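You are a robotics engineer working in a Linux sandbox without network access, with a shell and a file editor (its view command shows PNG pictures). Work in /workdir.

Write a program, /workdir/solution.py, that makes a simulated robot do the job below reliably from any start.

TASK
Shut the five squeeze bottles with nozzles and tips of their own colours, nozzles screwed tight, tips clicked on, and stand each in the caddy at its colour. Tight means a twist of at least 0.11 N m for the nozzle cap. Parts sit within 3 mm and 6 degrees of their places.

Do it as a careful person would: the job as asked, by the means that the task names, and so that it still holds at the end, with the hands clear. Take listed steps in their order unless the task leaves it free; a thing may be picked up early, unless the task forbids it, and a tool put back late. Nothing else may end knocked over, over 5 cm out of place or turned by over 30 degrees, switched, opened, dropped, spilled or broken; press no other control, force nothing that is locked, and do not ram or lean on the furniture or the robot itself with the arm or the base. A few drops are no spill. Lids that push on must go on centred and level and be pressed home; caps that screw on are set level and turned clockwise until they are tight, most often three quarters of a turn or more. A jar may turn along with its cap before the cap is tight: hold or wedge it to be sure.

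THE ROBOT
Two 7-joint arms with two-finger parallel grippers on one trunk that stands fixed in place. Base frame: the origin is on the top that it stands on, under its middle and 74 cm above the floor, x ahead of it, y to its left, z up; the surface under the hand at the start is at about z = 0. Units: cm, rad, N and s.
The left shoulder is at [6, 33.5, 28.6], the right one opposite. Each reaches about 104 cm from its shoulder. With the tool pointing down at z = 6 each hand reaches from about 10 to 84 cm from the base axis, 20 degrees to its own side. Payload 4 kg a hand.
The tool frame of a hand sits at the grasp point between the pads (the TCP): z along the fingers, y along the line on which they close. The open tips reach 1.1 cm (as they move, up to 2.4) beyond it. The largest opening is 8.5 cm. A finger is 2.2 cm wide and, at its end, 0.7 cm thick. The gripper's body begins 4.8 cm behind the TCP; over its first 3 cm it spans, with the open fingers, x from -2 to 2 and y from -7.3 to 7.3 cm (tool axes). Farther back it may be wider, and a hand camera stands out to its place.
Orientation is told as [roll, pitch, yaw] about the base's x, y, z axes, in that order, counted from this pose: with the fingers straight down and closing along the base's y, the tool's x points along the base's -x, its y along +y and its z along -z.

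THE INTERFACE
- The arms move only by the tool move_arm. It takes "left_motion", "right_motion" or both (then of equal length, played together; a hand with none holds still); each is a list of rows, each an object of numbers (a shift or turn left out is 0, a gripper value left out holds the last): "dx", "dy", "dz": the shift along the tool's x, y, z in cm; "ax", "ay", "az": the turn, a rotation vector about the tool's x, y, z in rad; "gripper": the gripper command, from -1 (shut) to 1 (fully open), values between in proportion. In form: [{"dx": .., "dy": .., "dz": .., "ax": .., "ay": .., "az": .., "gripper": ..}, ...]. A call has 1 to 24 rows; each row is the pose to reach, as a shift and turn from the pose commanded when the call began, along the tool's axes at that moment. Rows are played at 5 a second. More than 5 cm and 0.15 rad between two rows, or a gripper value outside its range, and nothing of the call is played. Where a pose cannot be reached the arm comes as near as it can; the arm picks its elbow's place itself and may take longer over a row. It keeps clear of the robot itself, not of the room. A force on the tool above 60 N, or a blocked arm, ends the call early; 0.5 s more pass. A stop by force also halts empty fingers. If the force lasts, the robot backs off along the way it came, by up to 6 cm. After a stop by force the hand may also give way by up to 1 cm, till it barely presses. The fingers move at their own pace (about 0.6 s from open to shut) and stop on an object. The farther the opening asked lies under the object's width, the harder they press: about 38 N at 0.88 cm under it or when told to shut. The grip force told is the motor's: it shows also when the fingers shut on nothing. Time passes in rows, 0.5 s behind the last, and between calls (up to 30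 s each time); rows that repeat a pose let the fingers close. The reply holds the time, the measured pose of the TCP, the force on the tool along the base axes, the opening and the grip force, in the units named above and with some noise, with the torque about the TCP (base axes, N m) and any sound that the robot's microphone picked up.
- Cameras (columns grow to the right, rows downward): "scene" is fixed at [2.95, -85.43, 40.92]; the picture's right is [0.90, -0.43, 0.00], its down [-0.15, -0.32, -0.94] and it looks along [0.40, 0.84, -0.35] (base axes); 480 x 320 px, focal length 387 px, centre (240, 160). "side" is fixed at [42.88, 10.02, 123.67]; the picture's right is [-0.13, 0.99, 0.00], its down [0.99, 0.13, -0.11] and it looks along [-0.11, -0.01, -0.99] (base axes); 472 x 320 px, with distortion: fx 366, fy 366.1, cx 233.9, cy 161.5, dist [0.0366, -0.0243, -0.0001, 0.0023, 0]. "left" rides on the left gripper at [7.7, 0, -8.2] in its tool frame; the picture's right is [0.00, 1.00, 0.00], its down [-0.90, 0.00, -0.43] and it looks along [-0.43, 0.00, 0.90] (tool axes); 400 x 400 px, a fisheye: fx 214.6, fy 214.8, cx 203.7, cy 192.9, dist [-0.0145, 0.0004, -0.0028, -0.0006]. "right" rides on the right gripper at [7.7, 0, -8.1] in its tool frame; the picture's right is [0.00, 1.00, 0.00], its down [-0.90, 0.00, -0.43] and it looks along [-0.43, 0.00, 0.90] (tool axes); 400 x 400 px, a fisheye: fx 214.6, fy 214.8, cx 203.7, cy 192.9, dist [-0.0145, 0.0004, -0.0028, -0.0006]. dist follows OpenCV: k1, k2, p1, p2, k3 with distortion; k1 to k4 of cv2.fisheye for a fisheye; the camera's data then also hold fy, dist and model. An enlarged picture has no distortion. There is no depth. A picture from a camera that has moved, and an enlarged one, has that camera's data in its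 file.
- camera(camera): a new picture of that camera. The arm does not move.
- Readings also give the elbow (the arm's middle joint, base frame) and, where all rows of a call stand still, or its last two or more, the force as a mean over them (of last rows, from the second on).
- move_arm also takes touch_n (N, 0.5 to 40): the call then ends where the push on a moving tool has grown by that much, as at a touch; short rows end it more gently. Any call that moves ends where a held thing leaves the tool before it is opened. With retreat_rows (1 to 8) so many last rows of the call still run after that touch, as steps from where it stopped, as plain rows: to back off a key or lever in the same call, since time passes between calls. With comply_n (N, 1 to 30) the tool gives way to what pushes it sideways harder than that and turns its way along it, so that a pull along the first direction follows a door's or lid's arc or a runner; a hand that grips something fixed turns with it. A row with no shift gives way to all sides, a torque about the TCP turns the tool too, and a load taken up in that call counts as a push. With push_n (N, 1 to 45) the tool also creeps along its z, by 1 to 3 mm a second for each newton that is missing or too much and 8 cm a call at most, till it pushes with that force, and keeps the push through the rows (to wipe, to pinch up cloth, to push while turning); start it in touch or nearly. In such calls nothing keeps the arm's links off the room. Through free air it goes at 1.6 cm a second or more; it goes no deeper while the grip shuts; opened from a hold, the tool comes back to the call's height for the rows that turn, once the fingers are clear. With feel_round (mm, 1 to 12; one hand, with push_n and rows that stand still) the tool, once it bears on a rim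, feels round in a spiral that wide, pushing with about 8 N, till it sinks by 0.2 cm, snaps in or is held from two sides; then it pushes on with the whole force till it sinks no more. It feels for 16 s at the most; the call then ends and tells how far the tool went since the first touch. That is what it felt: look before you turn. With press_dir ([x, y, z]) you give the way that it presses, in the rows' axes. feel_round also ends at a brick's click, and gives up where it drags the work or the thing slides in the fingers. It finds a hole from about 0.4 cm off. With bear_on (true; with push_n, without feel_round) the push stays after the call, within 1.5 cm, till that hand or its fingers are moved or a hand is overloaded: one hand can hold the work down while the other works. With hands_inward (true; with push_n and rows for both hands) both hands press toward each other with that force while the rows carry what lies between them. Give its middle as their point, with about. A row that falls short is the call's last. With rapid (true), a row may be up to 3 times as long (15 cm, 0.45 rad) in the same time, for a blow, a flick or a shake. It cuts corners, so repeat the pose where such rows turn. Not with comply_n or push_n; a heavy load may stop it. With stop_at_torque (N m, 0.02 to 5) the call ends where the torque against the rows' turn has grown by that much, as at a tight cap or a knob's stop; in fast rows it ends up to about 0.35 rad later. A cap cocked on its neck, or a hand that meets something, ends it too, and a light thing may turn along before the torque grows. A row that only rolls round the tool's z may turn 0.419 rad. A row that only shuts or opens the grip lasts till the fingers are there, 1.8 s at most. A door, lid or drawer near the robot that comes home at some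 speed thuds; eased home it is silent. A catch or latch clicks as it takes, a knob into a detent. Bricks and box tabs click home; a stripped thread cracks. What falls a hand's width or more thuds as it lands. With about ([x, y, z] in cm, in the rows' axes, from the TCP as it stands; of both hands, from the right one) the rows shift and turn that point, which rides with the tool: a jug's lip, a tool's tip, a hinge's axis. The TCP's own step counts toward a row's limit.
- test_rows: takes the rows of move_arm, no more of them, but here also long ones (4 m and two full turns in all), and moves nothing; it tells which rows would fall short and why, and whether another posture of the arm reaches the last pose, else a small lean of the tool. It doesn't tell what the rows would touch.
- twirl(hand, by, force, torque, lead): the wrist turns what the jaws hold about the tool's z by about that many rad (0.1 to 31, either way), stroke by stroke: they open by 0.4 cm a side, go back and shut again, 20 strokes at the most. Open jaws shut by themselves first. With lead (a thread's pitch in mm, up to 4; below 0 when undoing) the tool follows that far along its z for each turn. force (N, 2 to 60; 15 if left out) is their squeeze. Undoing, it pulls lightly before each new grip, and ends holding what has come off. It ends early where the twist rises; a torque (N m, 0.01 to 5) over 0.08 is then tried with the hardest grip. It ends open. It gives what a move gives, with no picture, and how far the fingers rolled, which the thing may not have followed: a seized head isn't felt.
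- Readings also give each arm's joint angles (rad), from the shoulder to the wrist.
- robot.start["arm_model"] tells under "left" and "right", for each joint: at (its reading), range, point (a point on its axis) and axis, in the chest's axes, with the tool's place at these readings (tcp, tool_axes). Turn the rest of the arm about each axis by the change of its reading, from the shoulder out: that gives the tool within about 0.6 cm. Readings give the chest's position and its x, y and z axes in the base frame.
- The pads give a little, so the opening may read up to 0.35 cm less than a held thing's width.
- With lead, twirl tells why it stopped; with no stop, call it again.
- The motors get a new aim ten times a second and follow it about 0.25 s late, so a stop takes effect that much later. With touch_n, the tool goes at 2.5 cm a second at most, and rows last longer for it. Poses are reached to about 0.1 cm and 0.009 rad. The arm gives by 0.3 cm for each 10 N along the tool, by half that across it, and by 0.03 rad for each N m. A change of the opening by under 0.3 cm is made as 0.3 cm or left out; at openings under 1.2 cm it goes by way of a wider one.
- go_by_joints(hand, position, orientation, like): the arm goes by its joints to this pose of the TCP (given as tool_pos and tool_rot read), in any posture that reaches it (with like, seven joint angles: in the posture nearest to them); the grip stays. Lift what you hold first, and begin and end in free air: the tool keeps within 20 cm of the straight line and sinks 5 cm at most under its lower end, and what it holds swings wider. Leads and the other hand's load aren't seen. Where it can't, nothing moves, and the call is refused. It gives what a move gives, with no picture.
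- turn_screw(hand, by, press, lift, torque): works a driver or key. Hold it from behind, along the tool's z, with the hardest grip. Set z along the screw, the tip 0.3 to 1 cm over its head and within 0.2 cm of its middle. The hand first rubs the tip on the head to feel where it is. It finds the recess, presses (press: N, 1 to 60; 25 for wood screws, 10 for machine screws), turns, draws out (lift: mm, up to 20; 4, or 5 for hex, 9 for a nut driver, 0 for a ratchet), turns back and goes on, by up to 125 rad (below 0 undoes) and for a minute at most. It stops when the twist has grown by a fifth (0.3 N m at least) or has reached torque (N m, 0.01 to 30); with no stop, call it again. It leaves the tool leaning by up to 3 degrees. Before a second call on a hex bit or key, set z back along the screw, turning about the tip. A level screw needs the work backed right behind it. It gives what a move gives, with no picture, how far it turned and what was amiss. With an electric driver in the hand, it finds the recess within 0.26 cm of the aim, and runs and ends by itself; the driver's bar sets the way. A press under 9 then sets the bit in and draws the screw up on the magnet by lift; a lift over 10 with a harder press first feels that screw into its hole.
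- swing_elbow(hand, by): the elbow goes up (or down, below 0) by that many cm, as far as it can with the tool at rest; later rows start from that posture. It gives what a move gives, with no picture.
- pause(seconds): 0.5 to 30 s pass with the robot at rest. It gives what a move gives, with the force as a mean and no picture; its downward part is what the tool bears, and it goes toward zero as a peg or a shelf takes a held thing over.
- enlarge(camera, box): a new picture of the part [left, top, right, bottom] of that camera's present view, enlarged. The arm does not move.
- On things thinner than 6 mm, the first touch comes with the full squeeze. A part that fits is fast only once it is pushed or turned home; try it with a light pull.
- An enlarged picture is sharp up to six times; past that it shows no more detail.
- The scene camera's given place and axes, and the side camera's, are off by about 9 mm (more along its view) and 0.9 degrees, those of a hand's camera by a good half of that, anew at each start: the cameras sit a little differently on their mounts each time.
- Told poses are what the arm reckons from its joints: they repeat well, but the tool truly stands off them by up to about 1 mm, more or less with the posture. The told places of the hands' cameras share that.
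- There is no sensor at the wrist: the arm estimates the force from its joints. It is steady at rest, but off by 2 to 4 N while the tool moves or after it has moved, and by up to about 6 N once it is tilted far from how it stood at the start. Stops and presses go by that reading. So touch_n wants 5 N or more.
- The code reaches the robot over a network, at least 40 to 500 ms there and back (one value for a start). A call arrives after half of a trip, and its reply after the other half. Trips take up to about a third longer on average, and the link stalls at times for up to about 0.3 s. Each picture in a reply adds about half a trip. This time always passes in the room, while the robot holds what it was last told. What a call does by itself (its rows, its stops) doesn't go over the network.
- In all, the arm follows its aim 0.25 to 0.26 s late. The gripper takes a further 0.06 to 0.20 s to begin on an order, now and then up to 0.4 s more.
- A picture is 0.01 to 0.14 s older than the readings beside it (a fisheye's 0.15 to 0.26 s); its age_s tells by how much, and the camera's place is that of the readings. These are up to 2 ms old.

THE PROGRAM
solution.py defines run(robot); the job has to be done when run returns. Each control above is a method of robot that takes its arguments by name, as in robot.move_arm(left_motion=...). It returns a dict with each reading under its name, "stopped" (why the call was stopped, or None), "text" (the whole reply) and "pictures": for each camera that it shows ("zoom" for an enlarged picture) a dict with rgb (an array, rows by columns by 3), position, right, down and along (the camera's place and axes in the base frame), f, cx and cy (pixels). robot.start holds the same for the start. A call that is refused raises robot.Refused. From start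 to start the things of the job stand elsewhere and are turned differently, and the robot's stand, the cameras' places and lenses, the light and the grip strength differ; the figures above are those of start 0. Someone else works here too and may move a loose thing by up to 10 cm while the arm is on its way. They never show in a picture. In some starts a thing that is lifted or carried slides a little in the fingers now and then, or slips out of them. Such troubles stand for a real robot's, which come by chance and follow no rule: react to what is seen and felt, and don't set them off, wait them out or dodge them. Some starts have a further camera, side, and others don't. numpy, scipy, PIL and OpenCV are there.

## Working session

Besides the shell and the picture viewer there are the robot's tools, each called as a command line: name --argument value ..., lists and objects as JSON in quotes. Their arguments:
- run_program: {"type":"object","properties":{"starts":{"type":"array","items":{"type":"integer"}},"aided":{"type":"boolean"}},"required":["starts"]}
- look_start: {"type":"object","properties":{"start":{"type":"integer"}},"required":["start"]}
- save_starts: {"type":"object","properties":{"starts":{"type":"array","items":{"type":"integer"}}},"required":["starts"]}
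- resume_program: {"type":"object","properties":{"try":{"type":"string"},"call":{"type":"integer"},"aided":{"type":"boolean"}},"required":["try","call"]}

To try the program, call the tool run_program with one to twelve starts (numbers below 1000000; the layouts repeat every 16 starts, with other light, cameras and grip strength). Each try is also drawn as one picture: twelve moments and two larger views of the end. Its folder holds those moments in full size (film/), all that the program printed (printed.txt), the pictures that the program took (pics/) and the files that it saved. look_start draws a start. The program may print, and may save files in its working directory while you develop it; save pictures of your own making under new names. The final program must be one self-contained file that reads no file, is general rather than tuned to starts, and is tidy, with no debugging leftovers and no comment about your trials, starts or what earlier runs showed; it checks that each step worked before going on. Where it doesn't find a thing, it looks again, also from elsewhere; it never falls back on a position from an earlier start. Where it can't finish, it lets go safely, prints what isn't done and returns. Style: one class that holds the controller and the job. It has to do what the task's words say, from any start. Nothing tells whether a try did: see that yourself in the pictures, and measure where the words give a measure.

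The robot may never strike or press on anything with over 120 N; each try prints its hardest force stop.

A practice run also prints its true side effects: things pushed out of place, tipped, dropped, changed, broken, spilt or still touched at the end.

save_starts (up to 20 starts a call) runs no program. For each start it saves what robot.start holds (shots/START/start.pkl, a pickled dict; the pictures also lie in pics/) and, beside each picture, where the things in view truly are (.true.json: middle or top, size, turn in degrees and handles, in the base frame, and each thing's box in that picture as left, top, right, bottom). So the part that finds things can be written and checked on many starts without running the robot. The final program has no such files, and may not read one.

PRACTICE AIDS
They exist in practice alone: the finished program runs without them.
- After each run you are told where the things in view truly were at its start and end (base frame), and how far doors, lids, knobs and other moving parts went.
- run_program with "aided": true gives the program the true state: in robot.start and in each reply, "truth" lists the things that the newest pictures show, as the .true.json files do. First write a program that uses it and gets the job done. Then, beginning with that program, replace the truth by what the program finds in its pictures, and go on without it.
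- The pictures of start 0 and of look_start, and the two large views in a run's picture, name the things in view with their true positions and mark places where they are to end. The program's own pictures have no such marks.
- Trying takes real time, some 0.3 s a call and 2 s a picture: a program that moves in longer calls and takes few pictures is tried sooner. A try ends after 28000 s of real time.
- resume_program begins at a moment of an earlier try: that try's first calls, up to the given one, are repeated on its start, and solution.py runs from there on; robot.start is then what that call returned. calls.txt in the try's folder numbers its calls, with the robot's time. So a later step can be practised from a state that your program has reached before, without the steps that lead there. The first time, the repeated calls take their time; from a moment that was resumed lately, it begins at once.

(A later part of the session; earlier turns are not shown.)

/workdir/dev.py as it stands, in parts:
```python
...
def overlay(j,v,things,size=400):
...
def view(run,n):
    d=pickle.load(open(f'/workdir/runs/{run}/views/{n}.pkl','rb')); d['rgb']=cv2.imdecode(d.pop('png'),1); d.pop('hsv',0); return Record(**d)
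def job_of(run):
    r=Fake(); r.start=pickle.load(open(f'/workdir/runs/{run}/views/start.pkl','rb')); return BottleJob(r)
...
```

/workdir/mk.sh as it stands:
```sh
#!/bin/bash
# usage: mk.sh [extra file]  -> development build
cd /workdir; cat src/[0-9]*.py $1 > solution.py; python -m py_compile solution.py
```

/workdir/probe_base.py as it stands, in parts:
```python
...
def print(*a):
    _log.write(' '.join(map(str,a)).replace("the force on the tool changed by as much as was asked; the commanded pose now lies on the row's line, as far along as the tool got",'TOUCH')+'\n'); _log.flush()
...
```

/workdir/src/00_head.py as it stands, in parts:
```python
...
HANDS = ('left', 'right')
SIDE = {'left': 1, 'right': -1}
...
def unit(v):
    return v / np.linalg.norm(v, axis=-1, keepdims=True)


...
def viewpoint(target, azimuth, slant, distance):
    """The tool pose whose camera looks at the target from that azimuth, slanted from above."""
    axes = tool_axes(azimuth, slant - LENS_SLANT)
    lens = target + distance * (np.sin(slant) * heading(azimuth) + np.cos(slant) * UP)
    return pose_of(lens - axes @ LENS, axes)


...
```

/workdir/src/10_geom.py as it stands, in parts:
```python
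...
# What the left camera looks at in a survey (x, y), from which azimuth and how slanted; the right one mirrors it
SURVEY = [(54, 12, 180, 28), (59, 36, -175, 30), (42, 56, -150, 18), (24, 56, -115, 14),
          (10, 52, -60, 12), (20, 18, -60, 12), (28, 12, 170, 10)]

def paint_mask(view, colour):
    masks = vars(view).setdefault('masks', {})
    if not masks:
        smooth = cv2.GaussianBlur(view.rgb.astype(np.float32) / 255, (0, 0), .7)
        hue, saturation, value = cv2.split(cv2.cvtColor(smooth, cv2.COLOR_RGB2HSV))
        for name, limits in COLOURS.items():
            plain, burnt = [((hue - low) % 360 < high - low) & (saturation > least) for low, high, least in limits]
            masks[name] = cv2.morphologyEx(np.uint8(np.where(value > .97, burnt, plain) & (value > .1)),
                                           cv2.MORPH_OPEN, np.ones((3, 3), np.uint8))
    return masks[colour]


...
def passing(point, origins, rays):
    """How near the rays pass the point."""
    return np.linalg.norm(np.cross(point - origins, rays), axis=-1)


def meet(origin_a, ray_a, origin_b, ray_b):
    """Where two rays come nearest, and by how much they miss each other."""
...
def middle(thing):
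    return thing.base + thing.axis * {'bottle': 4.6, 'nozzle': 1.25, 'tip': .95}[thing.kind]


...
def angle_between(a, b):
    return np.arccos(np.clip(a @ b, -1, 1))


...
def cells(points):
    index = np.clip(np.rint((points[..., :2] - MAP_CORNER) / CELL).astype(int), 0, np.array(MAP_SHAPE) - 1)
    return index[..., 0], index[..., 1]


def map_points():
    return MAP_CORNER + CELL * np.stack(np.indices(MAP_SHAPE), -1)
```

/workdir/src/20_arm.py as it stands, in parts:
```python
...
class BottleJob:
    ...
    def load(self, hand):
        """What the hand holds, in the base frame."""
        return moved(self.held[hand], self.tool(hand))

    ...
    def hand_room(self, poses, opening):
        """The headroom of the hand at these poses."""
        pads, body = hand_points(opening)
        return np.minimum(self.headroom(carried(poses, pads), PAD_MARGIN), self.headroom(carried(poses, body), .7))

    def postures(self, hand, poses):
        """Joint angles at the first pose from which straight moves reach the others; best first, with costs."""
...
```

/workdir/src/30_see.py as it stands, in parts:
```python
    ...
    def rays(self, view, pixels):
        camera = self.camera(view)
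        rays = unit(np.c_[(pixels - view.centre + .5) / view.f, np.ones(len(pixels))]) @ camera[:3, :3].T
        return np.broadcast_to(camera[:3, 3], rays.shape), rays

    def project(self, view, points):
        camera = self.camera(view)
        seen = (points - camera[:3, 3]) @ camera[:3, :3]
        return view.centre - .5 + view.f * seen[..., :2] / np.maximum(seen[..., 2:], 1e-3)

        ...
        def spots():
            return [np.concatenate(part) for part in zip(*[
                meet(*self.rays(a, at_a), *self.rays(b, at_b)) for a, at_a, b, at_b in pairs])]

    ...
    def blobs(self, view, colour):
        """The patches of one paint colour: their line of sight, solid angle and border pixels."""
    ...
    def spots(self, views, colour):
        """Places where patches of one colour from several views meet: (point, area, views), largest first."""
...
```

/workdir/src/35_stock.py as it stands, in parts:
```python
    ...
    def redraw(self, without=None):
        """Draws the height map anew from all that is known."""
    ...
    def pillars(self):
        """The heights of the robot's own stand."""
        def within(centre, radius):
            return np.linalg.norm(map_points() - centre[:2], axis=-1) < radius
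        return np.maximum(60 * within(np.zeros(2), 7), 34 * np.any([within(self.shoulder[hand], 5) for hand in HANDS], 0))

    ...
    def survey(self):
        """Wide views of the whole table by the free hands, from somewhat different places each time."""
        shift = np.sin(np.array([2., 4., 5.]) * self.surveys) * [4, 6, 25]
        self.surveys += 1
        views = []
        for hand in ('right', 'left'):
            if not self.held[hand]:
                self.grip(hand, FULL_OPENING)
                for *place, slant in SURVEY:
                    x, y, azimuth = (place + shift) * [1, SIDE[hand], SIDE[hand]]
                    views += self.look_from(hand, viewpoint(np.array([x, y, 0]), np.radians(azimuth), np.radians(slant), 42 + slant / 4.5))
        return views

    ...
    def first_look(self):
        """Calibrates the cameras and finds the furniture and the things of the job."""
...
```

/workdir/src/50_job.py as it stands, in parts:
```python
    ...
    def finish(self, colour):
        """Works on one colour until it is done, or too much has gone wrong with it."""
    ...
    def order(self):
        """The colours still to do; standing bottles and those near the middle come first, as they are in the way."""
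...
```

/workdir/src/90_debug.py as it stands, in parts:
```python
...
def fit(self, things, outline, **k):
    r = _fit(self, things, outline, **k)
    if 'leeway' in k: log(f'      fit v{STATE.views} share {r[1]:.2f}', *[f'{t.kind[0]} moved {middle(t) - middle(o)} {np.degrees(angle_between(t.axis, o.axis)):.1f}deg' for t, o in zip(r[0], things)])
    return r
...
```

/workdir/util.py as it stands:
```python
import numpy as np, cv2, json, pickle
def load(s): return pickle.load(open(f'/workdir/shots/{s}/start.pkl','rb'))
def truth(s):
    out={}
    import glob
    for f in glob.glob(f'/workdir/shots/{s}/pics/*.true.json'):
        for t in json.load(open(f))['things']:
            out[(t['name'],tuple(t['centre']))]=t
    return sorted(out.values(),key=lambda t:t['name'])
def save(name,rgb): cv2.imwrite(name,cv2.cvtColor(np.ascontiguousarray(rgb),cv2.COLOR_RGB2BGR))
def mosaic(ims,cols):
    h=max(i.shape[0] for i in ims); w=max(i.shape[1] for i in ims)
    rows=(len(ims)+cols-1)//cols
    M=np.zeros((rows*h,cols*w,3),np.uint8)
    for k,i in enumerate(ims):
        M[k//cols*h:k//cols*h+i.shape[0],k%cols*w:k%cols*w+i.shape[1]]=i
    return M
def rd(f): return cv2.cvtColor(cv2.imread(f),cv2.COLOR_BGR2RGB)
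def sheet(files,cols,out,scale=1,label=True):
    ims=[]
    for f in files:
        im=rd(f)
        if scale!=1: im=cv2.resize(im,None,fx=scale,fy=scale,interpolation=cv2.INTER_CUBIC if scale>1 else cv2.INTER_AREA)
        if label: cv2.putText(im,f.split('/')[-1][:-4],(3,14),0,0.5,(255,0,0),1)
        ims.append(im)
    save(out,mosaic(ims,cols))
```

```bash
cd /workdir && export OMP_NUM_THREADS=1 OPENBLAS_NUM_THREADS=1; cat > t21.py <<'E'
from dev import *
run='018_start9'; c=np.array((3.3,42.5,5.5))
j=job_of(run); V=[view(run,n) for n in range(1,15)]; j.lens_error=pickle.load(open(f'runs/{run}/cal.pkl','rb'))[0]
R=[]
for v in V:
    for b in j.blobs(v,'yellow'):
        o,r=j.rays(v,b.pixel[None])
        if passing(c,o,r)<3: print(v.number,o,r,passing(c,o,r),b.angle*np.sum((c-o)**2)); R.append((o,r))
print(meet(*R[0],*R[-1]))
print([(p,a) for p,a,_ in j.spots(V,'yellow')][:4])
E
python t21.py
```

```text
11 [[19.42 46.01 44.2 ]] [[-0.44 -0.1  -0.9 ]] [2.49] 1.8199608310958733
11 [[19.42 46.01 44.2 ]] [[-0.38 -0.08 -0.92]] [0.23] 16.262435357331388
12 [[14.64 43.88 44.12]] [[-0.33 -0.05 -0.94]] [1.91] 1.9265912067686755
12 [[14.64 43.88 44.12]] [[-0.28 -0.04 -0.96]] [0.2] 13.667479811322867
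(array([[ 7.24, 43.07, 18.98]]), array([0.44]))
[(array([ 40.71, -23.91,   2.47]), np.float64(8.161057011141523)), (array([28.  , 19.38,  4.36]), np.float64(6.0352523273334855)), (array([ 37.72, -11.4 ,   1.78]), np.float64(2.904958053569134)), (array([50.27, 18.31,  8.17]), np.float64(2.565890234374225))]
```

```bash
cd /workdir && export OMP_NUM_THREADS=1 OPENBLAS_NUM_THREADS=1; cat > t22.py <<'E'
from dev import *
j=job_of('018_start9')
j.furniture = np.maximum(j.pillars(), np.interp(map_points()[..., 0], [50, 60, 75, 76], [14, 28, 28, 150])); j.redraw()
def cams(S):
    V=[]
    for hand in HANDS:
        for x,y,az,sl in S:
            p=viewpoint(np.array([x,y*SIDE[hand],0.]),np.radians(az*SIDE[hand]),np.radians(sl),42+abs(sl)/4.5)
            c=j.postures(hand,[p])[1]
            V.append(Record(hand=hand,told=p@j.lens_mount[hand],f=500,centre=np.full(2,420.)))
            if hand=='left': print((x,y,az,sl),V[-1].told[:3,3],c[:1],j.hand_room(p,8.5).round(1))
    return V
def cover(V):
    for x in range(0,66,6):
        row=''
        for y in range(0,78,6):
            P=np.array([[x,y,3.]]); R=[]
            for v in V:
                u,w=j.project(v,P)[0]; eye=v.told[:3,3]
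                line=eye+np.linspace(0,1,30)[:,None]*(P[0]-eye)
                if 20<u<820 and 20<w<(770 if abs(u-420)<170 else 510) and (j.pillars()[cells(line)]<line[:,2]).all(): R.append(unit(eye-P[0]))
            row+='%2d/%2d '%(len(R),max([np.degrees(angle_between(a,b)) for a in R for b in R],default=0))
        print('%2d'%x,row)
pil=j.pillars(); j.pillars=lambda:pil
cover(cams(SURVEY))
cover(cams([(54,12,180,28),(59,36,-175,30),(40,58,-150,6),(22,54,-115,14),(14,52,-85,-14),(18,18,-50,14),(28,18,170,14)]))
E
python t22.py
```

```text
(54, 12, 180, 28) [31.37 11.8  42.54] [0.12] 19.4
(59, 36, -175, 30) [34.79 33.68 42.11] [0.17] 19.2
(42, 56, -150, 18) [29.79 48.72 43.71] [0.32] 19.2
(24, 56, -115, 14) [19.57 46.03 43.73] [0.43] 18.8
(10, 52, -60, 12) [14.81 44.06 43.65] [0.34] 18.4
(20, 18, -60, 12) [24.81 10.06 43.65] [0.63] 18.4
(28, 12, 170, 10) [20.4  13.14 43.51] [0.12] 18.1
 0  0/ 0  0/ 0  3/30  1/ 0  2/ 5  1/ 0  2/ 5  2/ 6  2/ 6  2/ 6  2/ 6  2/ 5  2/ 5 
 6  0/ 0  4/33  4/31  2/ 6  2/ 5  0/ 0  0/ 0  2/ 6  3/38  2/ 6  3/18  3/18  2/ 5 
12  4/35  4/34  4/33  3/27  3/46  4/46  4/45  4/42  3/39  3/20  3/19  3/19  2/18 
18  4/36  4/35  4/33  3/30  3/46  4/47  4/46  5/47  4/44  4/40  3/20  3/19  2/12 
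24  6/37  6/37  6/35  4/32  4/47  6/51  6/50  5/47  3/21  3/21  3/20  3/19  2/12 
30  6/37  6/37  5/35  5/74  6/50  7/51  6/48  5/45  4/30  4/29  3/19  3/18  3/17 
36  6/36  5/36  5/60  5/43  6/49  6/50  6/48  5/44  4/29  4/28  4/27  3/17  3/16 
42  6/34  5/58  5/59  5/57  5/48  5/48  5/47  5/45  4/27  4/26  4/25  2/11  2/10 
48  6/32  6/57  5/57  5/55  4/45  4/46  5/45  5/43  3/23  2/20  2/18  2/17  2/ 9 
54  4/30  6/54  5/54  5/53  3/50  3/43  3/43  4/41  4/39  2/19  2/18  2/17  1/ 0 
60  4/71  4/51  4/51  4/50  3/48  3/40  3/40  2/21  3/37  2/18  2/17  2/16  2/15 
(54, 12, 180, 28) [31.37 11.8  42.54] [0.12] 19.4
(59, 36, -175, 30) [34.79 33.68 42.11] [0.17] 19.2
(40, 58, -150, 6) [36.17 55.56 43.05] [0.94] 17.2
(22, 54, -115, 14) [17.57 44.03 43.73] [0.49] 18.8
(14, 52, -85, -14) [13.25 62.87 43.73] [1.32] 16.8
(18, 18, -50, 14) [25.17  9.77 43.73] [0.69] 18.8
(28, 18, 170, 14) [17.22 19.7  43.73] [0.21] 18.8
 0  0/ 0  0/ 0  2/15  2/14  2/13  1/ 0  2/22  2/23  2/24  2/24  2/24  2/22  2/20 
 6  0/ 0  4/49  3/37  2/15  2/15  0/ 0  0/ 0  2/24  4/61  3/58  3/28  3/27  2/26 
12  4/51  4/50  4/79  4/81  3/63  4/65  4/66  4/65  5/63  3/30  3/30  3/30  2/28 
18  4/51  4/50  5/89  4/82  4/64  4/66  5/67  5/66  4/54  3/32  3/32  3/31  3/30 
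24  6/51  6/50  7/88  4/60  5/63  6/66  5/67  4/54  4/54  3/32  3/33  3/32  3/31 
30  6/49  6/49  6/85  6/58  7/62  7/65  7/66  5/53  5/52  4/48  3/32  2/27  2/25 
36  4/33  4/44  6/81  6/56  7/60  7/63  7/64  6/62  5/50  4/46  4/45  2/25  2/23 
42  6/45  5/58  6/78  6/80  6/57  7/60  6/61  6/62  4/43  3/44  4/43  2/23  2/21 
48  4/42  5/56  5/57  6/76  5/54  6/57  5/58  5/58  4/40  3/41  2/26  2/24  2/19 
54  4/39  4/54  5/54  6/72  5/73  4/53  3/52  4/51  3/48  2/27  2/25  2/23  1/ 0 
60  6/71  4/51  4/51  4/50  4/48  2/25  3/49  2/21  2/19  2/25  2/24  2/22  2/20 
```

```bash
cd /workdir && python - <<'E'
p='src/10_geom.py'; s=open(p).read()
a=s.index('SURVEY = ['); b=s.index('def paint_mask')
s=s[:a]+'''SURVEY = [(54, 12, 180, 28), (59, 36, -175, 30), (40, 58, -150, 6), (14, 52, -85, -14),
          (22, 54, -115, 14), (18, 18, -50, 14), (28, 18, 170, 14)]


'''+s[b:]
open(p,'w').write(s)
p='src/35_stock.py'; s=open(p).read()
s=s.replace("42 + slant / 4.5","42 + abs(slant) / 4.5")
open(p,'w').write(s)
E
cat > m_one.py <<'E'
def MAIN(job):
    job.first_look()
    job.finish(job.order()[0])
E
./mk.sh m_one.py
```

```text
(no output)
```

run_program --starts '[2,8]' --aided true

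```text
start 2: the program ran to its end; ended at 557 s after 406 calls; force stops 0; side effects: none; picture: runs/019_start2/film.png
truly, at the start (base frame, cm): bottle caddy middle [35.8, 9.0, 2.1], turned -90.0 degrees; squeeze bottle middle [39.3, 43.5, 6.4], turned -67.0 degrees; squeeze bottle middle [28.4, 60.3, 5.5], turned 160.0 degrees; squeeze bottle middle [37.7, 34.4, 6.4], turned -8.0 degrees; squeeze bottle middle [28.1, 27.5, 6.4], turned 95.0 degrees; squeeze bottle middle [18.1, 32.9, 5.5], turned -102.0 degrees; nozzle cap middle [52.2, -17.1, 1.4], turned -136.0 degrees; tip cap middle [27.8, 11.0, 0.7], turned 30.0 degrees; nozzle cap middle [46.8, -24.9, 2.3], turned -113.0 degrees; tip cap middle [38.7, -44.0, 0.7], turned -97.0 degrees; nozzle cap middle [37.3, -17.2, 2.3], turned 37.0 degrees; tip cap middle [17.7, -12.5, 0.7], turned 48.0 degrees; nozzle cap middle [43.5, 3.1, 1.4], turned 161.0 degrees; tip cap middle [25.3, -18.2, 1.6], turned 40.0 degrees; nozzle cap middle [47.4, -31.7, 2.3], turned 19.0 degrees; tip cap middle [24.1, -33.8, 1.6], turned 79.0 degrees
truly, at the end (base frame, cm): bottle caddy middle [35.8, 9.0, 2.1], turned -90.0 degrees; squeeze bottle middle [39.3, 43.5, 6.4], turned -67.0 degrees; squeeze bottle middle [28.4, 60.3, 5.5], turned 160.0 degrees; squeeze bottle middle [37.7, 34.4, 6.4], turned -8.0 degrees; squeeze bottle middle [26.0, -3.1, 5.5], turned -93.0 degrees; squeeze bottle middle [18.1, 32.9, 5.5], turned -102.0 degrees; nozzle cap middle [52.2, -17.1, 1.4], turned -136.0 degrees; tip cap middle [27.8, 11.0, 0.7], turned 30.0 degrees; nozzle cap middle [46.8, -24.9, 2.3], turned -113.0 degrees; tip cap middle [38.7, -44.0, 0.7], turned -97.0 degrees; nozzle cap middle [37.3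, -17.2, 2.3], turned 37.0 degrees; tip cap middle [17.7, -12.5, 0.7], turned 48.0 degrees; nozzle cap middle [43.5, 3.1, 1.4], turned 161.0 degrees; tip cap middle [25.3, -18.2, 1.6], turned 40.0 degrees; nozzle cap middle [47.4, -31.7, 2.3], turned 19.0 degrees; tip cap middle [24.1, -33.8, 1.6], turned 79.0 degrees
teal: the teal bottle does not look as it should
teal: the teal bottle does not look as it should
teal: the teal bottle does not look as it should
teal: the teal bottle does not look as it should
teal: the teal bottle does not look as it should
teal: the teal bottle does not look as it should
teal: the teal bottle does not look as it should
teal: the teal bottle does not look as it should
clock 557 calls 406 cpu 35

start 8: the program ran to its end; ended at 494 s after 377 calls; force stops 0; side effects: none; picture: runs/019_start8/film.png
truly, at the start (base frame, cm): bottle caddy middle [37.7, -11.1, 2.1], turned 89.0 degrees; squeeze bottle middle [39.8, 24.3, 6.4], turned -70.0 degrees; squeeze bottle middle [14.4, 28.5, 5.5], turned 172.0 degrees; squeeze bottle middle [40.2, 17.1, 6.4], turned 31.0 degrees; squeeze bottle middle [33.8, 13.9, 6.4], turned 84.0 degrees; squeeze bottle middle [27.0, 18.8, 6.4], turned 172.0 degrees; nozzle cap middle [52.4, -38.6, 1.4], turned 82.0 degrees; tip cap middle [16.3, -49.9, 0.7], turned 54.0 degrees; nozzle cap middle [21.4, -37.4, 1.4], turned 51.0 degrees; tip cap middle [37.8, -65.7, 0.7], turned -146.0 degrees; nozzle cap middle [34.9, -45.9, 2.3], turned 61.0 degrees; tip cap middle [30.0, -25.2, 0.7], turned -147.0 degrees; nozzle cap middle [42.3, -42.8, 2.3], turned -176.0 degrees; tip cap middle [47.6, -23.4, 0.7], turned -27.0 degrees; nozzle cap middle [28.7, -63.4, 1.1], turned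 98.0 degrees; tip cap middle [26.4, -49.9, 1.6], turned -22.0 degrees
truly, at the end (base frame, cm): bottle caddy middle [37.7, -11.1, 2.1], turned 89.0 degrees; squeeze bottle middle [39.8, 24.3, 6.4], turned -70.0 degrees; squeeze bottle middle [14.4, 28.5, 5.5], turned 172.0 degrees; squeeze bottle middle [40.2, 17.1, 6.4], turned 31.0 degrees; squeeze bottle middle [27.1, -4.0, 5.5], turned 128.0 degrees; squeeze bottle middle [27.0, 18.8, 6.4], turned 172.0 degrees; nozzle cap middle [52.4, -38.6, 1.4], turned 82.0 degrees; tip cap middle [16.3, -49.9, 0.7], turned 54.0 degrees; nozzle cap middle [21.4, -37.4, 1.4], turned 51.0 degrees; tip cap middle [37.8, -65.7, 0.7], turned -146.0 degrees; nozzle cap middle [34.9, -45.9, 2.3], turned 61.0 degrees; tip cap middle [30.0, -25.2, 0.7], turned -147.0 degrees; nozzle cap middle [42.3, -42.8, 2.3], turned -176.0 degrees; tip cap middle [47.6, -23.4, 0.7], turned -27.0 degrees; nozzle cap middle [28.7, -63.4, 1.1], turned 98.0 degrees; tip cap middle [26.4, -49.9, 1.6], turned -22.0 degrees
teal: the teal bottle does not look as it should
teal: the teal bottle does not look as it should
teal: the teal bottle does not look as it should
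teal: the teal bottle does not look as it should
teal: the teal bottle does not look as it should
teal: the teal bottle does not look as it should
teal: the teal bottle does not look as it should
teal: the teal bottle does not look as it should
clock 494 calls 377 cpu 35
```

```bash
cd /workdir; cut -c1-220 runs/019_start2/log.txt | tail -n +17 | head -150
```

```text
113s #100  find_caddy -> {pose=<[35.61  9.13  0.  ] x[ 0. -1.  0.] z[0. 0. 1.]> slots={'pink': np.float64(-2.0), 'yellow': np.float64(-1.0), 'orange': np.float64(0.0), 'teal': np.float64(1.0), 'purple': np.float64(2.0)}}
      fit v14 share 0.16 b moved [-0.87 -1.37 -0.47] 80.8deg
      fit v14 share 0.12 b moved [ 0.52  0.11 -0.35] 8.3deg
      fit v14 share 0.13 b moved [-0.94 -0.85  0.56] 31.0deg
      fit v14 share 0.19 b moved [ 1.41  0.76 -0.07] 80.7deg
      fit v14 share 0.43 b moved [-0.18 -0.05  0.07] 9.5deg
      fit v14 share 0.44 b moved [-0.08 -0.04  0.04] 0.6deg
      fit v14 share 0.17 b moved [ 0.12  0.12 -0.32] 9.4deg
      fit v14 share 0.29 b moved [ 1.1  -1.51 -0.53] 80.1deg
      fit v14 share 0.27 b moved [0.15 0.13 1.03] 30.0deg
      fit v14 share 0.22 b moved [ 0.27 -1.56  0.91] 34.3deg
      fit v14 share 0.62 b moved [-0.    0.31 -0.53] 9.9deg
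      fit v14 share 0.62 b moved [ 0.35  0.11 -0.33] 0.4deg
      fit v14 share 0.15 b moved [-0.84  0.46  1.42] 9.8deg
      fit v14 share 0.16 b moved [ 0.93 -0.61  0.05] 8.9deg
      fit v14 share 0.11 b moved [ 0.29 -0.21 -0.2 ] 34.5deg
      fit v14 share 0.16 b moved [-0.43 -0.03  0.3 ] 34.6deg
      fit v14 share 0.59 b moved [ 1.2  -1.39 -0.37] 55.9deg
      fit v14 share 0.58 b moved [ 1.19 -1.38 -1.1 ] 55.9deg
      fit v14 share 0.59 b moved [ 0.03 -0.13 -0.07] 0.8deg
      fit v14 share 0.26 b moved [-0.03  1.18  4.97] 82.2deg
      fit v14 share 0.14 b moved [-0.19 -0.99  5.43] 7.1deg
      fit v14 share 0.13 b moved [ 0.83 -0.69  4.46] 19.8deg
      fit v14 share 0.10 b moved [ 0.79 -0.7   4.6 ] 9.2deg
      fit v14 share 0.64 b moved [-0.01 -0.06  0.23] 8.2deg
      fit v14 share 0.64 b moved [-0.04 -0.38  5.19] 0.7deg
      fit v14 share 0.15 b moved [-0.11 -0.06 -0.47] 10.4deg
      fit v14 share 0.14 b moved [-0.05 -0.3  -0.35] 10.2deg
      fit v14 share 0.17 b moved [-0.07  1.61  0.83] 46.1deg
      fit v14 share 0.16 b moved [ 0.62 -0.6  -0.18] 45.6deg
      fit v14 share 0.20 b moved [ 0.06  0.01 -0.03] 0.3deg
      fit v14 share 0.20 b moved [ 0.05 -0.22  0.01] 0.3deg
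      fit v14 share 0.38 b moved [0.09 0.05 0.19] 1.2deg
      fit v14 share 0.19 b moved [ 0.37  0.02 -0.92] 12.7deg
      fit v14 share 0.19 b moved [ 1.1  -0.18 -0.93] 34.1deg
      fit v14 share 0.15 b moved [ 0.3   0.31 -1.45] 6.5deg
      fit v14 share 0.21 b moved [-0.07 -0.55 -1.52] 26.2deg
      fit v14 share 0.21 b moved [-0.07  0.04 -0.1 ] 0.4deg
      fit v14 share 0.21 b moved [-0.14  0.4   0.17] 1.1deg
      fit v14 share 0.55 b moved [-0.06  0.05  0.07] 0.6deg
      fit v14 share 0.89 n moved [ 0.04 -0.03 -0.19] 14.5deg
      fit v14 share 0.89 n moved [ 0.04 -0.03 -0.19] 15.6deg
      fit v14 share 0.89 n moved [-0.   -0.    0.01] 1.7deg
      fit v14 share 0.88 n moved [-0.   -0.    0.01] 23.9deg
      fit v14 share 0.50 n moved [0.31 0.31 0.04] 33.8deg
      fit v14 share 0.51 n moved [0.16 0.14 0.36] 2.3deg
      fit v14 share 0.51 n moved [ 0.1   0.09 -0.38] 1.7deg
      fit v14 share 0.31 n moved [-0.42  0.18 -0.15] 22.1deg
      fit v14 share 0.28 n moved [ 0.37 -0.16  0.25] 14.1deg
      fit v14 share 0.35 n moved [-0.08  0.07  0.17] 8.4deg
      fit v14 share 0.35 n moved [-0.08  0.08  0.18] 32.5deg
      fit v14 share 0.30 n moved [ 0.03 -0.36 -0.04] 31.1deg
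      fit v14 share 0.23 n moved [-0.05 -0.07  0.05] 4.6deg
      fit v14 share 0.20 n moved [ 0.15 -0.08 -0.63] 2.0deg
      fit v14 share 0.51 n moved [0.17 0.22 0.04] 16.5deg
      fit v14 share 0.52 n moved [-0.03 -0.19 -0.29] 12.4deg
      fit v14 share 0.54 n moved [-0.06 -0.05 -0.03] 14.5deg
      fit v14 share 0.43 n moved [ 0.28 -0.03  0.04] 16.7deg
      fit v14 share 0.56 n moved [0.3  0.42 0.31] 11.2deg
      fit v14 share 0.44 n moved [-0.08 -0.06 -0.22] 0.9deg
      fit v14 share 0.44 n moved [-0.1  -0.07 -1.13] 1.6deg
      fit v14 share 0.82 n moved [ 0.18  0.05 -0.37] 10.3deg
      fit v14 share 0.82 n moved [ 0.18  0.05 -0.36] 19.8deg
      fit v14 share 0.82 n moved [-0.01 -0.01  0.01] 0.9deg
      fit v14 share 0.82 n moved [-0.01 -0.01  0.01] 26.5deg
      fit v14 share 0.43 n moved [ 0.02  0.53 -0.  ] 38.7deg
      fit v14 share 0.39 n moved [0.22 0.27 0.08] 3.0deg
      fit v14 share 0.41 n moved [ 0.18  0.19 -0.6 ] 5.5deg
      fit v14 share 0.32 n moved [ 0.37 -0.16  0.14] 15.9deg
      fit v14 share 0.32 n moved [ 0.33 -0.19 -0.04] 22.3deg
      fit v14 share 0.32 n moved [0.01 0.05 0.16] 9.2deg
      fit v14 share 0.33 n moved [ 0.09 -0.05  0.19] 11.7deg
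      fit v14 share 0.32 n moved [-0.65  0.15 -0.31] 2.7deg
      fit v14 share 0.20 n moved [ 0.01 -0.17  0.23] 3.5deg
      fit v14 share 0.19 n moved [ 0.1  -0.13 -0.35] 2.4deg
      fit v14 share 0.25 n moved [-0.05 -0.32  0.97] 35.0deg
      fit v14 share 0.37 n moved [ 0.18 -0.45  1.56] 46.4deg
      fit v14 share 0.22 n moved [-0.47 -0.04 -0.43] 29.3deg
      fit v14 share 0.21 n moved [-0.5  -0.3  -0.02] 1.2deg
      fit v14 share 0.21 n moved [-0.47 -0.43  0.21] 35.0deg
      fit v14 share 0.23 n moved [-0.47 -0.63  2.15] 2.5deg
      fit v14 share 0.22 n moved [-0.38 -0.86  1.53] 1.1deg
      fit v14 share 0.87 n moved [ 0.02 -0.01  0.1 ] 4.6deg
      fit v14 share 0.87 n moved [ 0.02 -0.01  0.09] 25.3deg
      fit v14 share 0.87 n moved [ 0.   -0.    0.01] 0.7deg
      fit v14 share 0.87 n moved [ 0.   -0.    0.01] 25.2deg
      fit v14 share 0.50 n moved [-0.31 -0.24 -0.01] 38.8deg
      fit v14 share 0.50 n moved [-0.15 -0.12  0.41] 0.5deg
      fit v14 share 0.50 n moved [-0.16 -0.1  -0.45] 0.9deg
      fit v14 share 0.27 n moved [ 0.39  0.03 -0.19] 25.7deg
      fit v14 share 0.36 n moved [ 0.33 -0.41  0.76] 14.5deg
      fit v14 share 0.38 n moved [ 0.   -0.03 -0.02] 2.4deg
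      fit v14 share 0.36 n moved [-0.01 -0.   -0.  ] 11.0deg
      fit v14 share 0.28 n moved [-0.72  0.42 -0.48] 20.2deg
      fit v14 share 0.22 n moved [ 0.28 -0.14 -0.22] 0.9deg
      fit v14 share 0.21 n moved [ 0.38 -0.13 -0.88] 2.6deg
      fit v14 share 0.44 n moved [-0.3   0.23  0.07] 14.2deg
      fit v14 share 0.44 n moved [-0.31 -0.01  0.07] 31.6deg
      fit v14 share 0.44 n moved [-0.   -0.05 -0.04] 2.1deg
      fit v14 share 0.44 n moved [ 0.07 -0.32 -0.13] 4.1deg
      fit v14 share 0.41 n moved [ 0.46 -0.66 -0.17] 21.8deg
      fit v14 share 0.41 n moved [ 0.06 -0.01  0.31] 1.0deg
      fit v14 share 0.42 n moved [-0.07 -0.   -0.32] 0.9deg
      fit v14 share 0.85 n moved [-0.09 -0.02  0.09] 11.1deg
      fit v14 share 0.85 n moved [-0.09 -0.02  0.09] 18.9deg
      fit v14 share 0.85 n moved [0. 0. 0.] 0.4deg
      fit v14 share 0.85 n moved [ 0.01 -0.    0.  ] 24.8deg
      fit v14 share 0.48 n moved [ 0.41 -0.13 -0.01] 35.4deg
      fit v14 share 0.47 n moved [ 0.11 -0.07  0.67] 0.4deg
      fit v14 share 0.48 n moved [ 0.06 -0.07 -0.22] 3.9deg
      fit v14 share 0.36 n moved [ 0.39 -0.18  0.33] 19.4deg
      fit v14 share 0.32 n moved [ 0.48  0.08 -0.1 ] 21.1deg
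      fit v14 share 0.42 n moved [-0.01  0.04 -0.07] 6.8deg
      fit v14 share 0.41 n moved [ 0.01  0.01 -0.04] 16.4deg
      fit v14 share 0.34 n moved [ 0.05  0.26 -0.34] 36.6deg
      fit v14 share 0.15 n moved [ 0.13 -0.1   0.83] 1.7deg
      fit v14 share 0.15 n moved [ 0.13 -0.09 -0.07] 1.1deg
      fit v14 share 0.92 n moved [0.07 0.01 0.07] 12.1deg
      fit v14 share 0.92 n moved [0.07 0.01 0.07] 17.9deg
      fit v14 share 0.92 n moved [-0. -0. -0.] 0.1deg
      fit v14 share 0.92 n moved [-0. -0.  0.] 25.8deg
      fit v14 share 0.52 n moved [-0.56 -0.18  0.08] 27.3deg
      fit v14 share 0.52 n moved [-0.15 -0.06  0.4 ] 2.0deg
      fit v14 share 0.52 n moved [-0.16 -0.04 -0.49] 0.3deg
      fit v14 share 0.34 n moved [-0.49  0.12  0.13] 21.2deg
      fit v14 share 0.30 n moved [-0.35 -0.11 -0.44] 17.3deg
      fit v14 share 0.39 n moved [ 0.06  0.01 -0.23] 1.1deg
      fit v14 share 0.37 n moved [ 0.03  0.02 -0.06] 21.4deg
      fit v14 share 0.20 n moved [0.01 0.01 0.02] 48.2deg
      fit v14 share 0.17 n moved [-0.04 -0.06  0.93] 1.3deg
      fit v14 share 0.17 n moved [-0.03 -0.05  0.09] 1.2deg
      fit v14 share 0.55 t moved [ 0.06  0.   -0.08] 10.1deg
      fit v14 share 0.55 t moved [ 0.06 -0.05 -0.07] 13.1deg
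      fit v14 share 0.56 t moved [ 0.06  0.01 -0.13] 2.9deg
      fit v14 share 0.34 t moved [ 0.32  0.18 -0.82] 2.5deg
      fit v14 share 0.35 t moved [ 0.31  0.18 -0.92] 2.2deg
      fit v14 share 0.86 t moved [ 0.02  0.02 -0.03] 1.1deg
      fit v14 share 0.86 t moved [-0.01  0.   -0.04] 1.2deg
      fit v14 share 0.86 t moved [ 0.   -0.   -0.01] 0.0deg
      fit v14 share 0.49 t moved [ 0.01  0.08 -0.09] 11.3deg
      fit v14 share 0.49 t moved [-0.02  0.07 -0.24] 11.5deg
      fit v14 share 0.49 t moved [-0. -0.  0.] 0.6deg
      fit v14 share 0.49 t moved [ 0.01  0.02 -0.03] 0.7deg
      fit v14 share 0.58 t moved [ 0.08 -0.19  0.02] 0.4deg
      fit v14 share 0.67 t moved [0.   0.   0.01] 7.2deg
      fit v14 share 0.67 t moved [ 0.02  0.   -0.14] 7.0deg
      fit v14 share 0.58 t moved [ 0.15 -0.04  0.06] 33.8deg
      fit v14 share 0.59 t moved [ 0.17 -0.03  0.04] 27.9deg
      fit v14 share 0.62 t moved [ 0.1  -0.03 -0.06] 0.7deg
      fit v14 share 0.59 t moved [-0.1  -0.    0.33] 1.5deg
```

```bash
cd /workdir && sed -i "s/if 'leeway' in k: log/if 'leeway' in k and 'scales' not in k: log/" src/90_debug.py; grep -v "fit v14" runs/019_start2/log.txt | cut -c1-230 | tail -n +18 | head -52
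```

```text
    found b:pink [39.32 43.66  0.9 ] [0. 0. 1.] 
    found b:yellow [28.35 60.46  0.  ] [0. 0. 1.] 
    found b:orange [37.68 34.49  0.9 ] [0. 0. 1.] 
    found b:teal [28.13 27.62  0.9 ] [0. 0. 1.] 
    found b:purple [18.04 33.08  0.  ] [0. 0. 1.] 
    found n:pink [ 53.59 -15.69   1.4 ] [-0.71 -0.7   0.  ] 
    found n:yellow [ 47.45 -23.01   2.3 ] [-0.34 -0.94  0.  ] 
    found n:orange [ 35.68 -18.3    2.3 ] [0.82 0.57 0.  ] 
    found n:teal [45.37  2.55  1.4 ] [-0.95  0.33  0.  ] 
    found n:purple [ 45.54 -32.26   2.3 ] [0.95 0.31 0.  ] 
    found t:pink [26.98 10.63  0.65] [0.86 0.51 0.  ] 
    found t:yellow [ 38.83 -43.11   0.65] [-0.14 -0.99  0.  ] 
    found t:orange [ 17.01 -13.24   0.65] [0.66 0.75 0.  ] 
    found t:teal [ 24.57 -18.82   1.55] [0.76 0.65 0.  ] 
    found t:purple [ 23.94 -34.75   1.55] [0.18 0.98 0.  ] 
113s #100 finish teal
113s #100  hold_up teal
113s #100   choose_grasp -> {hand=right pose=<[28.15 27.61  9.71] x[-0.87  0.5   0.  ] z[ 0.  0. -1.]> width=4.10 cost=0.51 opening=5.70}
113s #100   travel right, [<[28.15 27.61 21.71] x[-0.87  0.5   0.  ] z[ 0.  0. -1.]>, <[28.15 27.61
113s #100    make_way left, array
113s #100     travel left, [<[30. 52. 36.] x[-0.59 -0.81  0.  ] z[ 0.  0. -1.]>]
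      fit v15 share 0.33 b moved [ 0.72 -0.43  0.65] 21.1deg
149s #107   examine -> b:teal [30.39 26.36  1.59] [-0.32  0.17  0.93]  err [ 0.55 -0.2   0.32] tilt 0
      fit v16 share 0.43 b moved [ 0.49 -0.35 -0.01] 11.0deg
152s #110   examine -> b:teal [28.62 27.28  0.9 ] [0. 0. 1.]  err [ 0.52 -0.22  0.  ] tilt 0
152s #110   choose_grasp -> {hand=right pose=<[28.64 27.27  9.71] x[-0.87  0.5   0.  ] z[ 0.  0. -1.]> width=4.10 cost=0.04 opening=5.70}
156s #114   feel -> 0.08
159s #115   close_on -> True
      fit v17 share 0.44 b moved [-0.17  0.13 -0.06] 3.3deg
163s #119   travel right, [<[ 31.39 -10.22  28.85] x[-0.87  0.5   0.04] z[-0.04  0.02 -1.  ]>, <[ 3
168s #122   travel left, [<[34.17 -3.2  24.8 ] x[-0. -0.  1.] z[-0.42 -0.91 -0.  ]>, <[31.21 -9.55 
      fit v19 share 0.20 b moved [0.1  2.86 2.21] 40.2deg
!! SETBACK the teal bottle does not look as it should
178s #129  recover 
178s #129   put_down right
178s #129    travel right, [<[26.41 -2.83 12.85] x[-0.92 -0.38  0.04] z[-0.04 -0.02 -1.  ]>, <[26.41
178s #129     make_way left, array
178s #129      travel left, [<[34. 36. 30.] x[-0. -0.  1.] z[-0.42 -0.91 -0.  ]>]
      fit v20 share 0.37 b moved [-0.09  0.04  0.06] 7.2deg
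188s #135    travel right, [<[25.99 -3.01 12.86] x[-0.7  -0.7  -0.08] z[ 0.06  0.06 -1.  ]>, <[25.99
191s #137    feel -> 0.04
193s #138    feel -> 1.38
196s #139    release right, 9
199s #141  hold_up teal
199s #141   choose_grasp -> {hand=right pose=<[25.98 -3.    8.83] x[-0.87 -0.5   0.  ] z[ 0.   -0.01 -1.  ]> width=4.10 cost=0.09 opening=5.70}
199s #141   travel right, [<[25.96 -2.9  20.83] x[-0.87 -0.5   0.  ] z[ 0.   -0.01 -1.  ]>, <[25.97
      fit v21 share 0.53 b moved [0.07 0.05 0.21] 3.9deg
202s #145   examine -> b:teal [26.13 -2.94  0.  ] [0. 0. 1.]  err [0.13 0.06 0.  ] tilt 0
      fit v22 share 0.46 b moved [0.05 0.05 0.11] 2.8deg
205s #148   examine -> b:teal [26.1  -2.95  0.  ] [0. 0. 1.]  err [0.1  0.05 0.  ] tilt 0
205s #148   choose_grasp -> {hand=right pose=<[26.12 -2.94  8.81] x[-0.97 -0.26  0.  ] z[ 0.  0. -1.]> width=4.10 cost=0.09 opening=5.70}
207s #149   feel -> 0.06
```

```bash
cd /workdir && cat > sv.py <<'E'
from dev import *
# usage: sv.py run n n n ... : shows views with the model of held things / nearby things
run=sys.argv[1]; j=job_of(run); ims=[]; size=400 if len(sys.argv)>6 else 520
for n in sys.argv[2:]:
    v=view(run,int(n)); j.lens_error=v.lens
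    th=[t for t in v.held.values() if t]+[t for t in v.things.values() if np.abs(j.project(v,middle(t)[None])[0]-len(v.rgb)/2).max()<len(v.rgb)*.35]
    im=overlay(j,v,th,size); cv2.putText(im,f'{n} {v.hand}',(3,14),0,.5,(255,0,0),1); ims.append(im)
save('v/a.png',mosaic(ims,4 if size==400 else min(3,len(ims))))
E
python sv.py 019_start2 15 16 17 18 19 20 21 22
```

```text
(no output)
```

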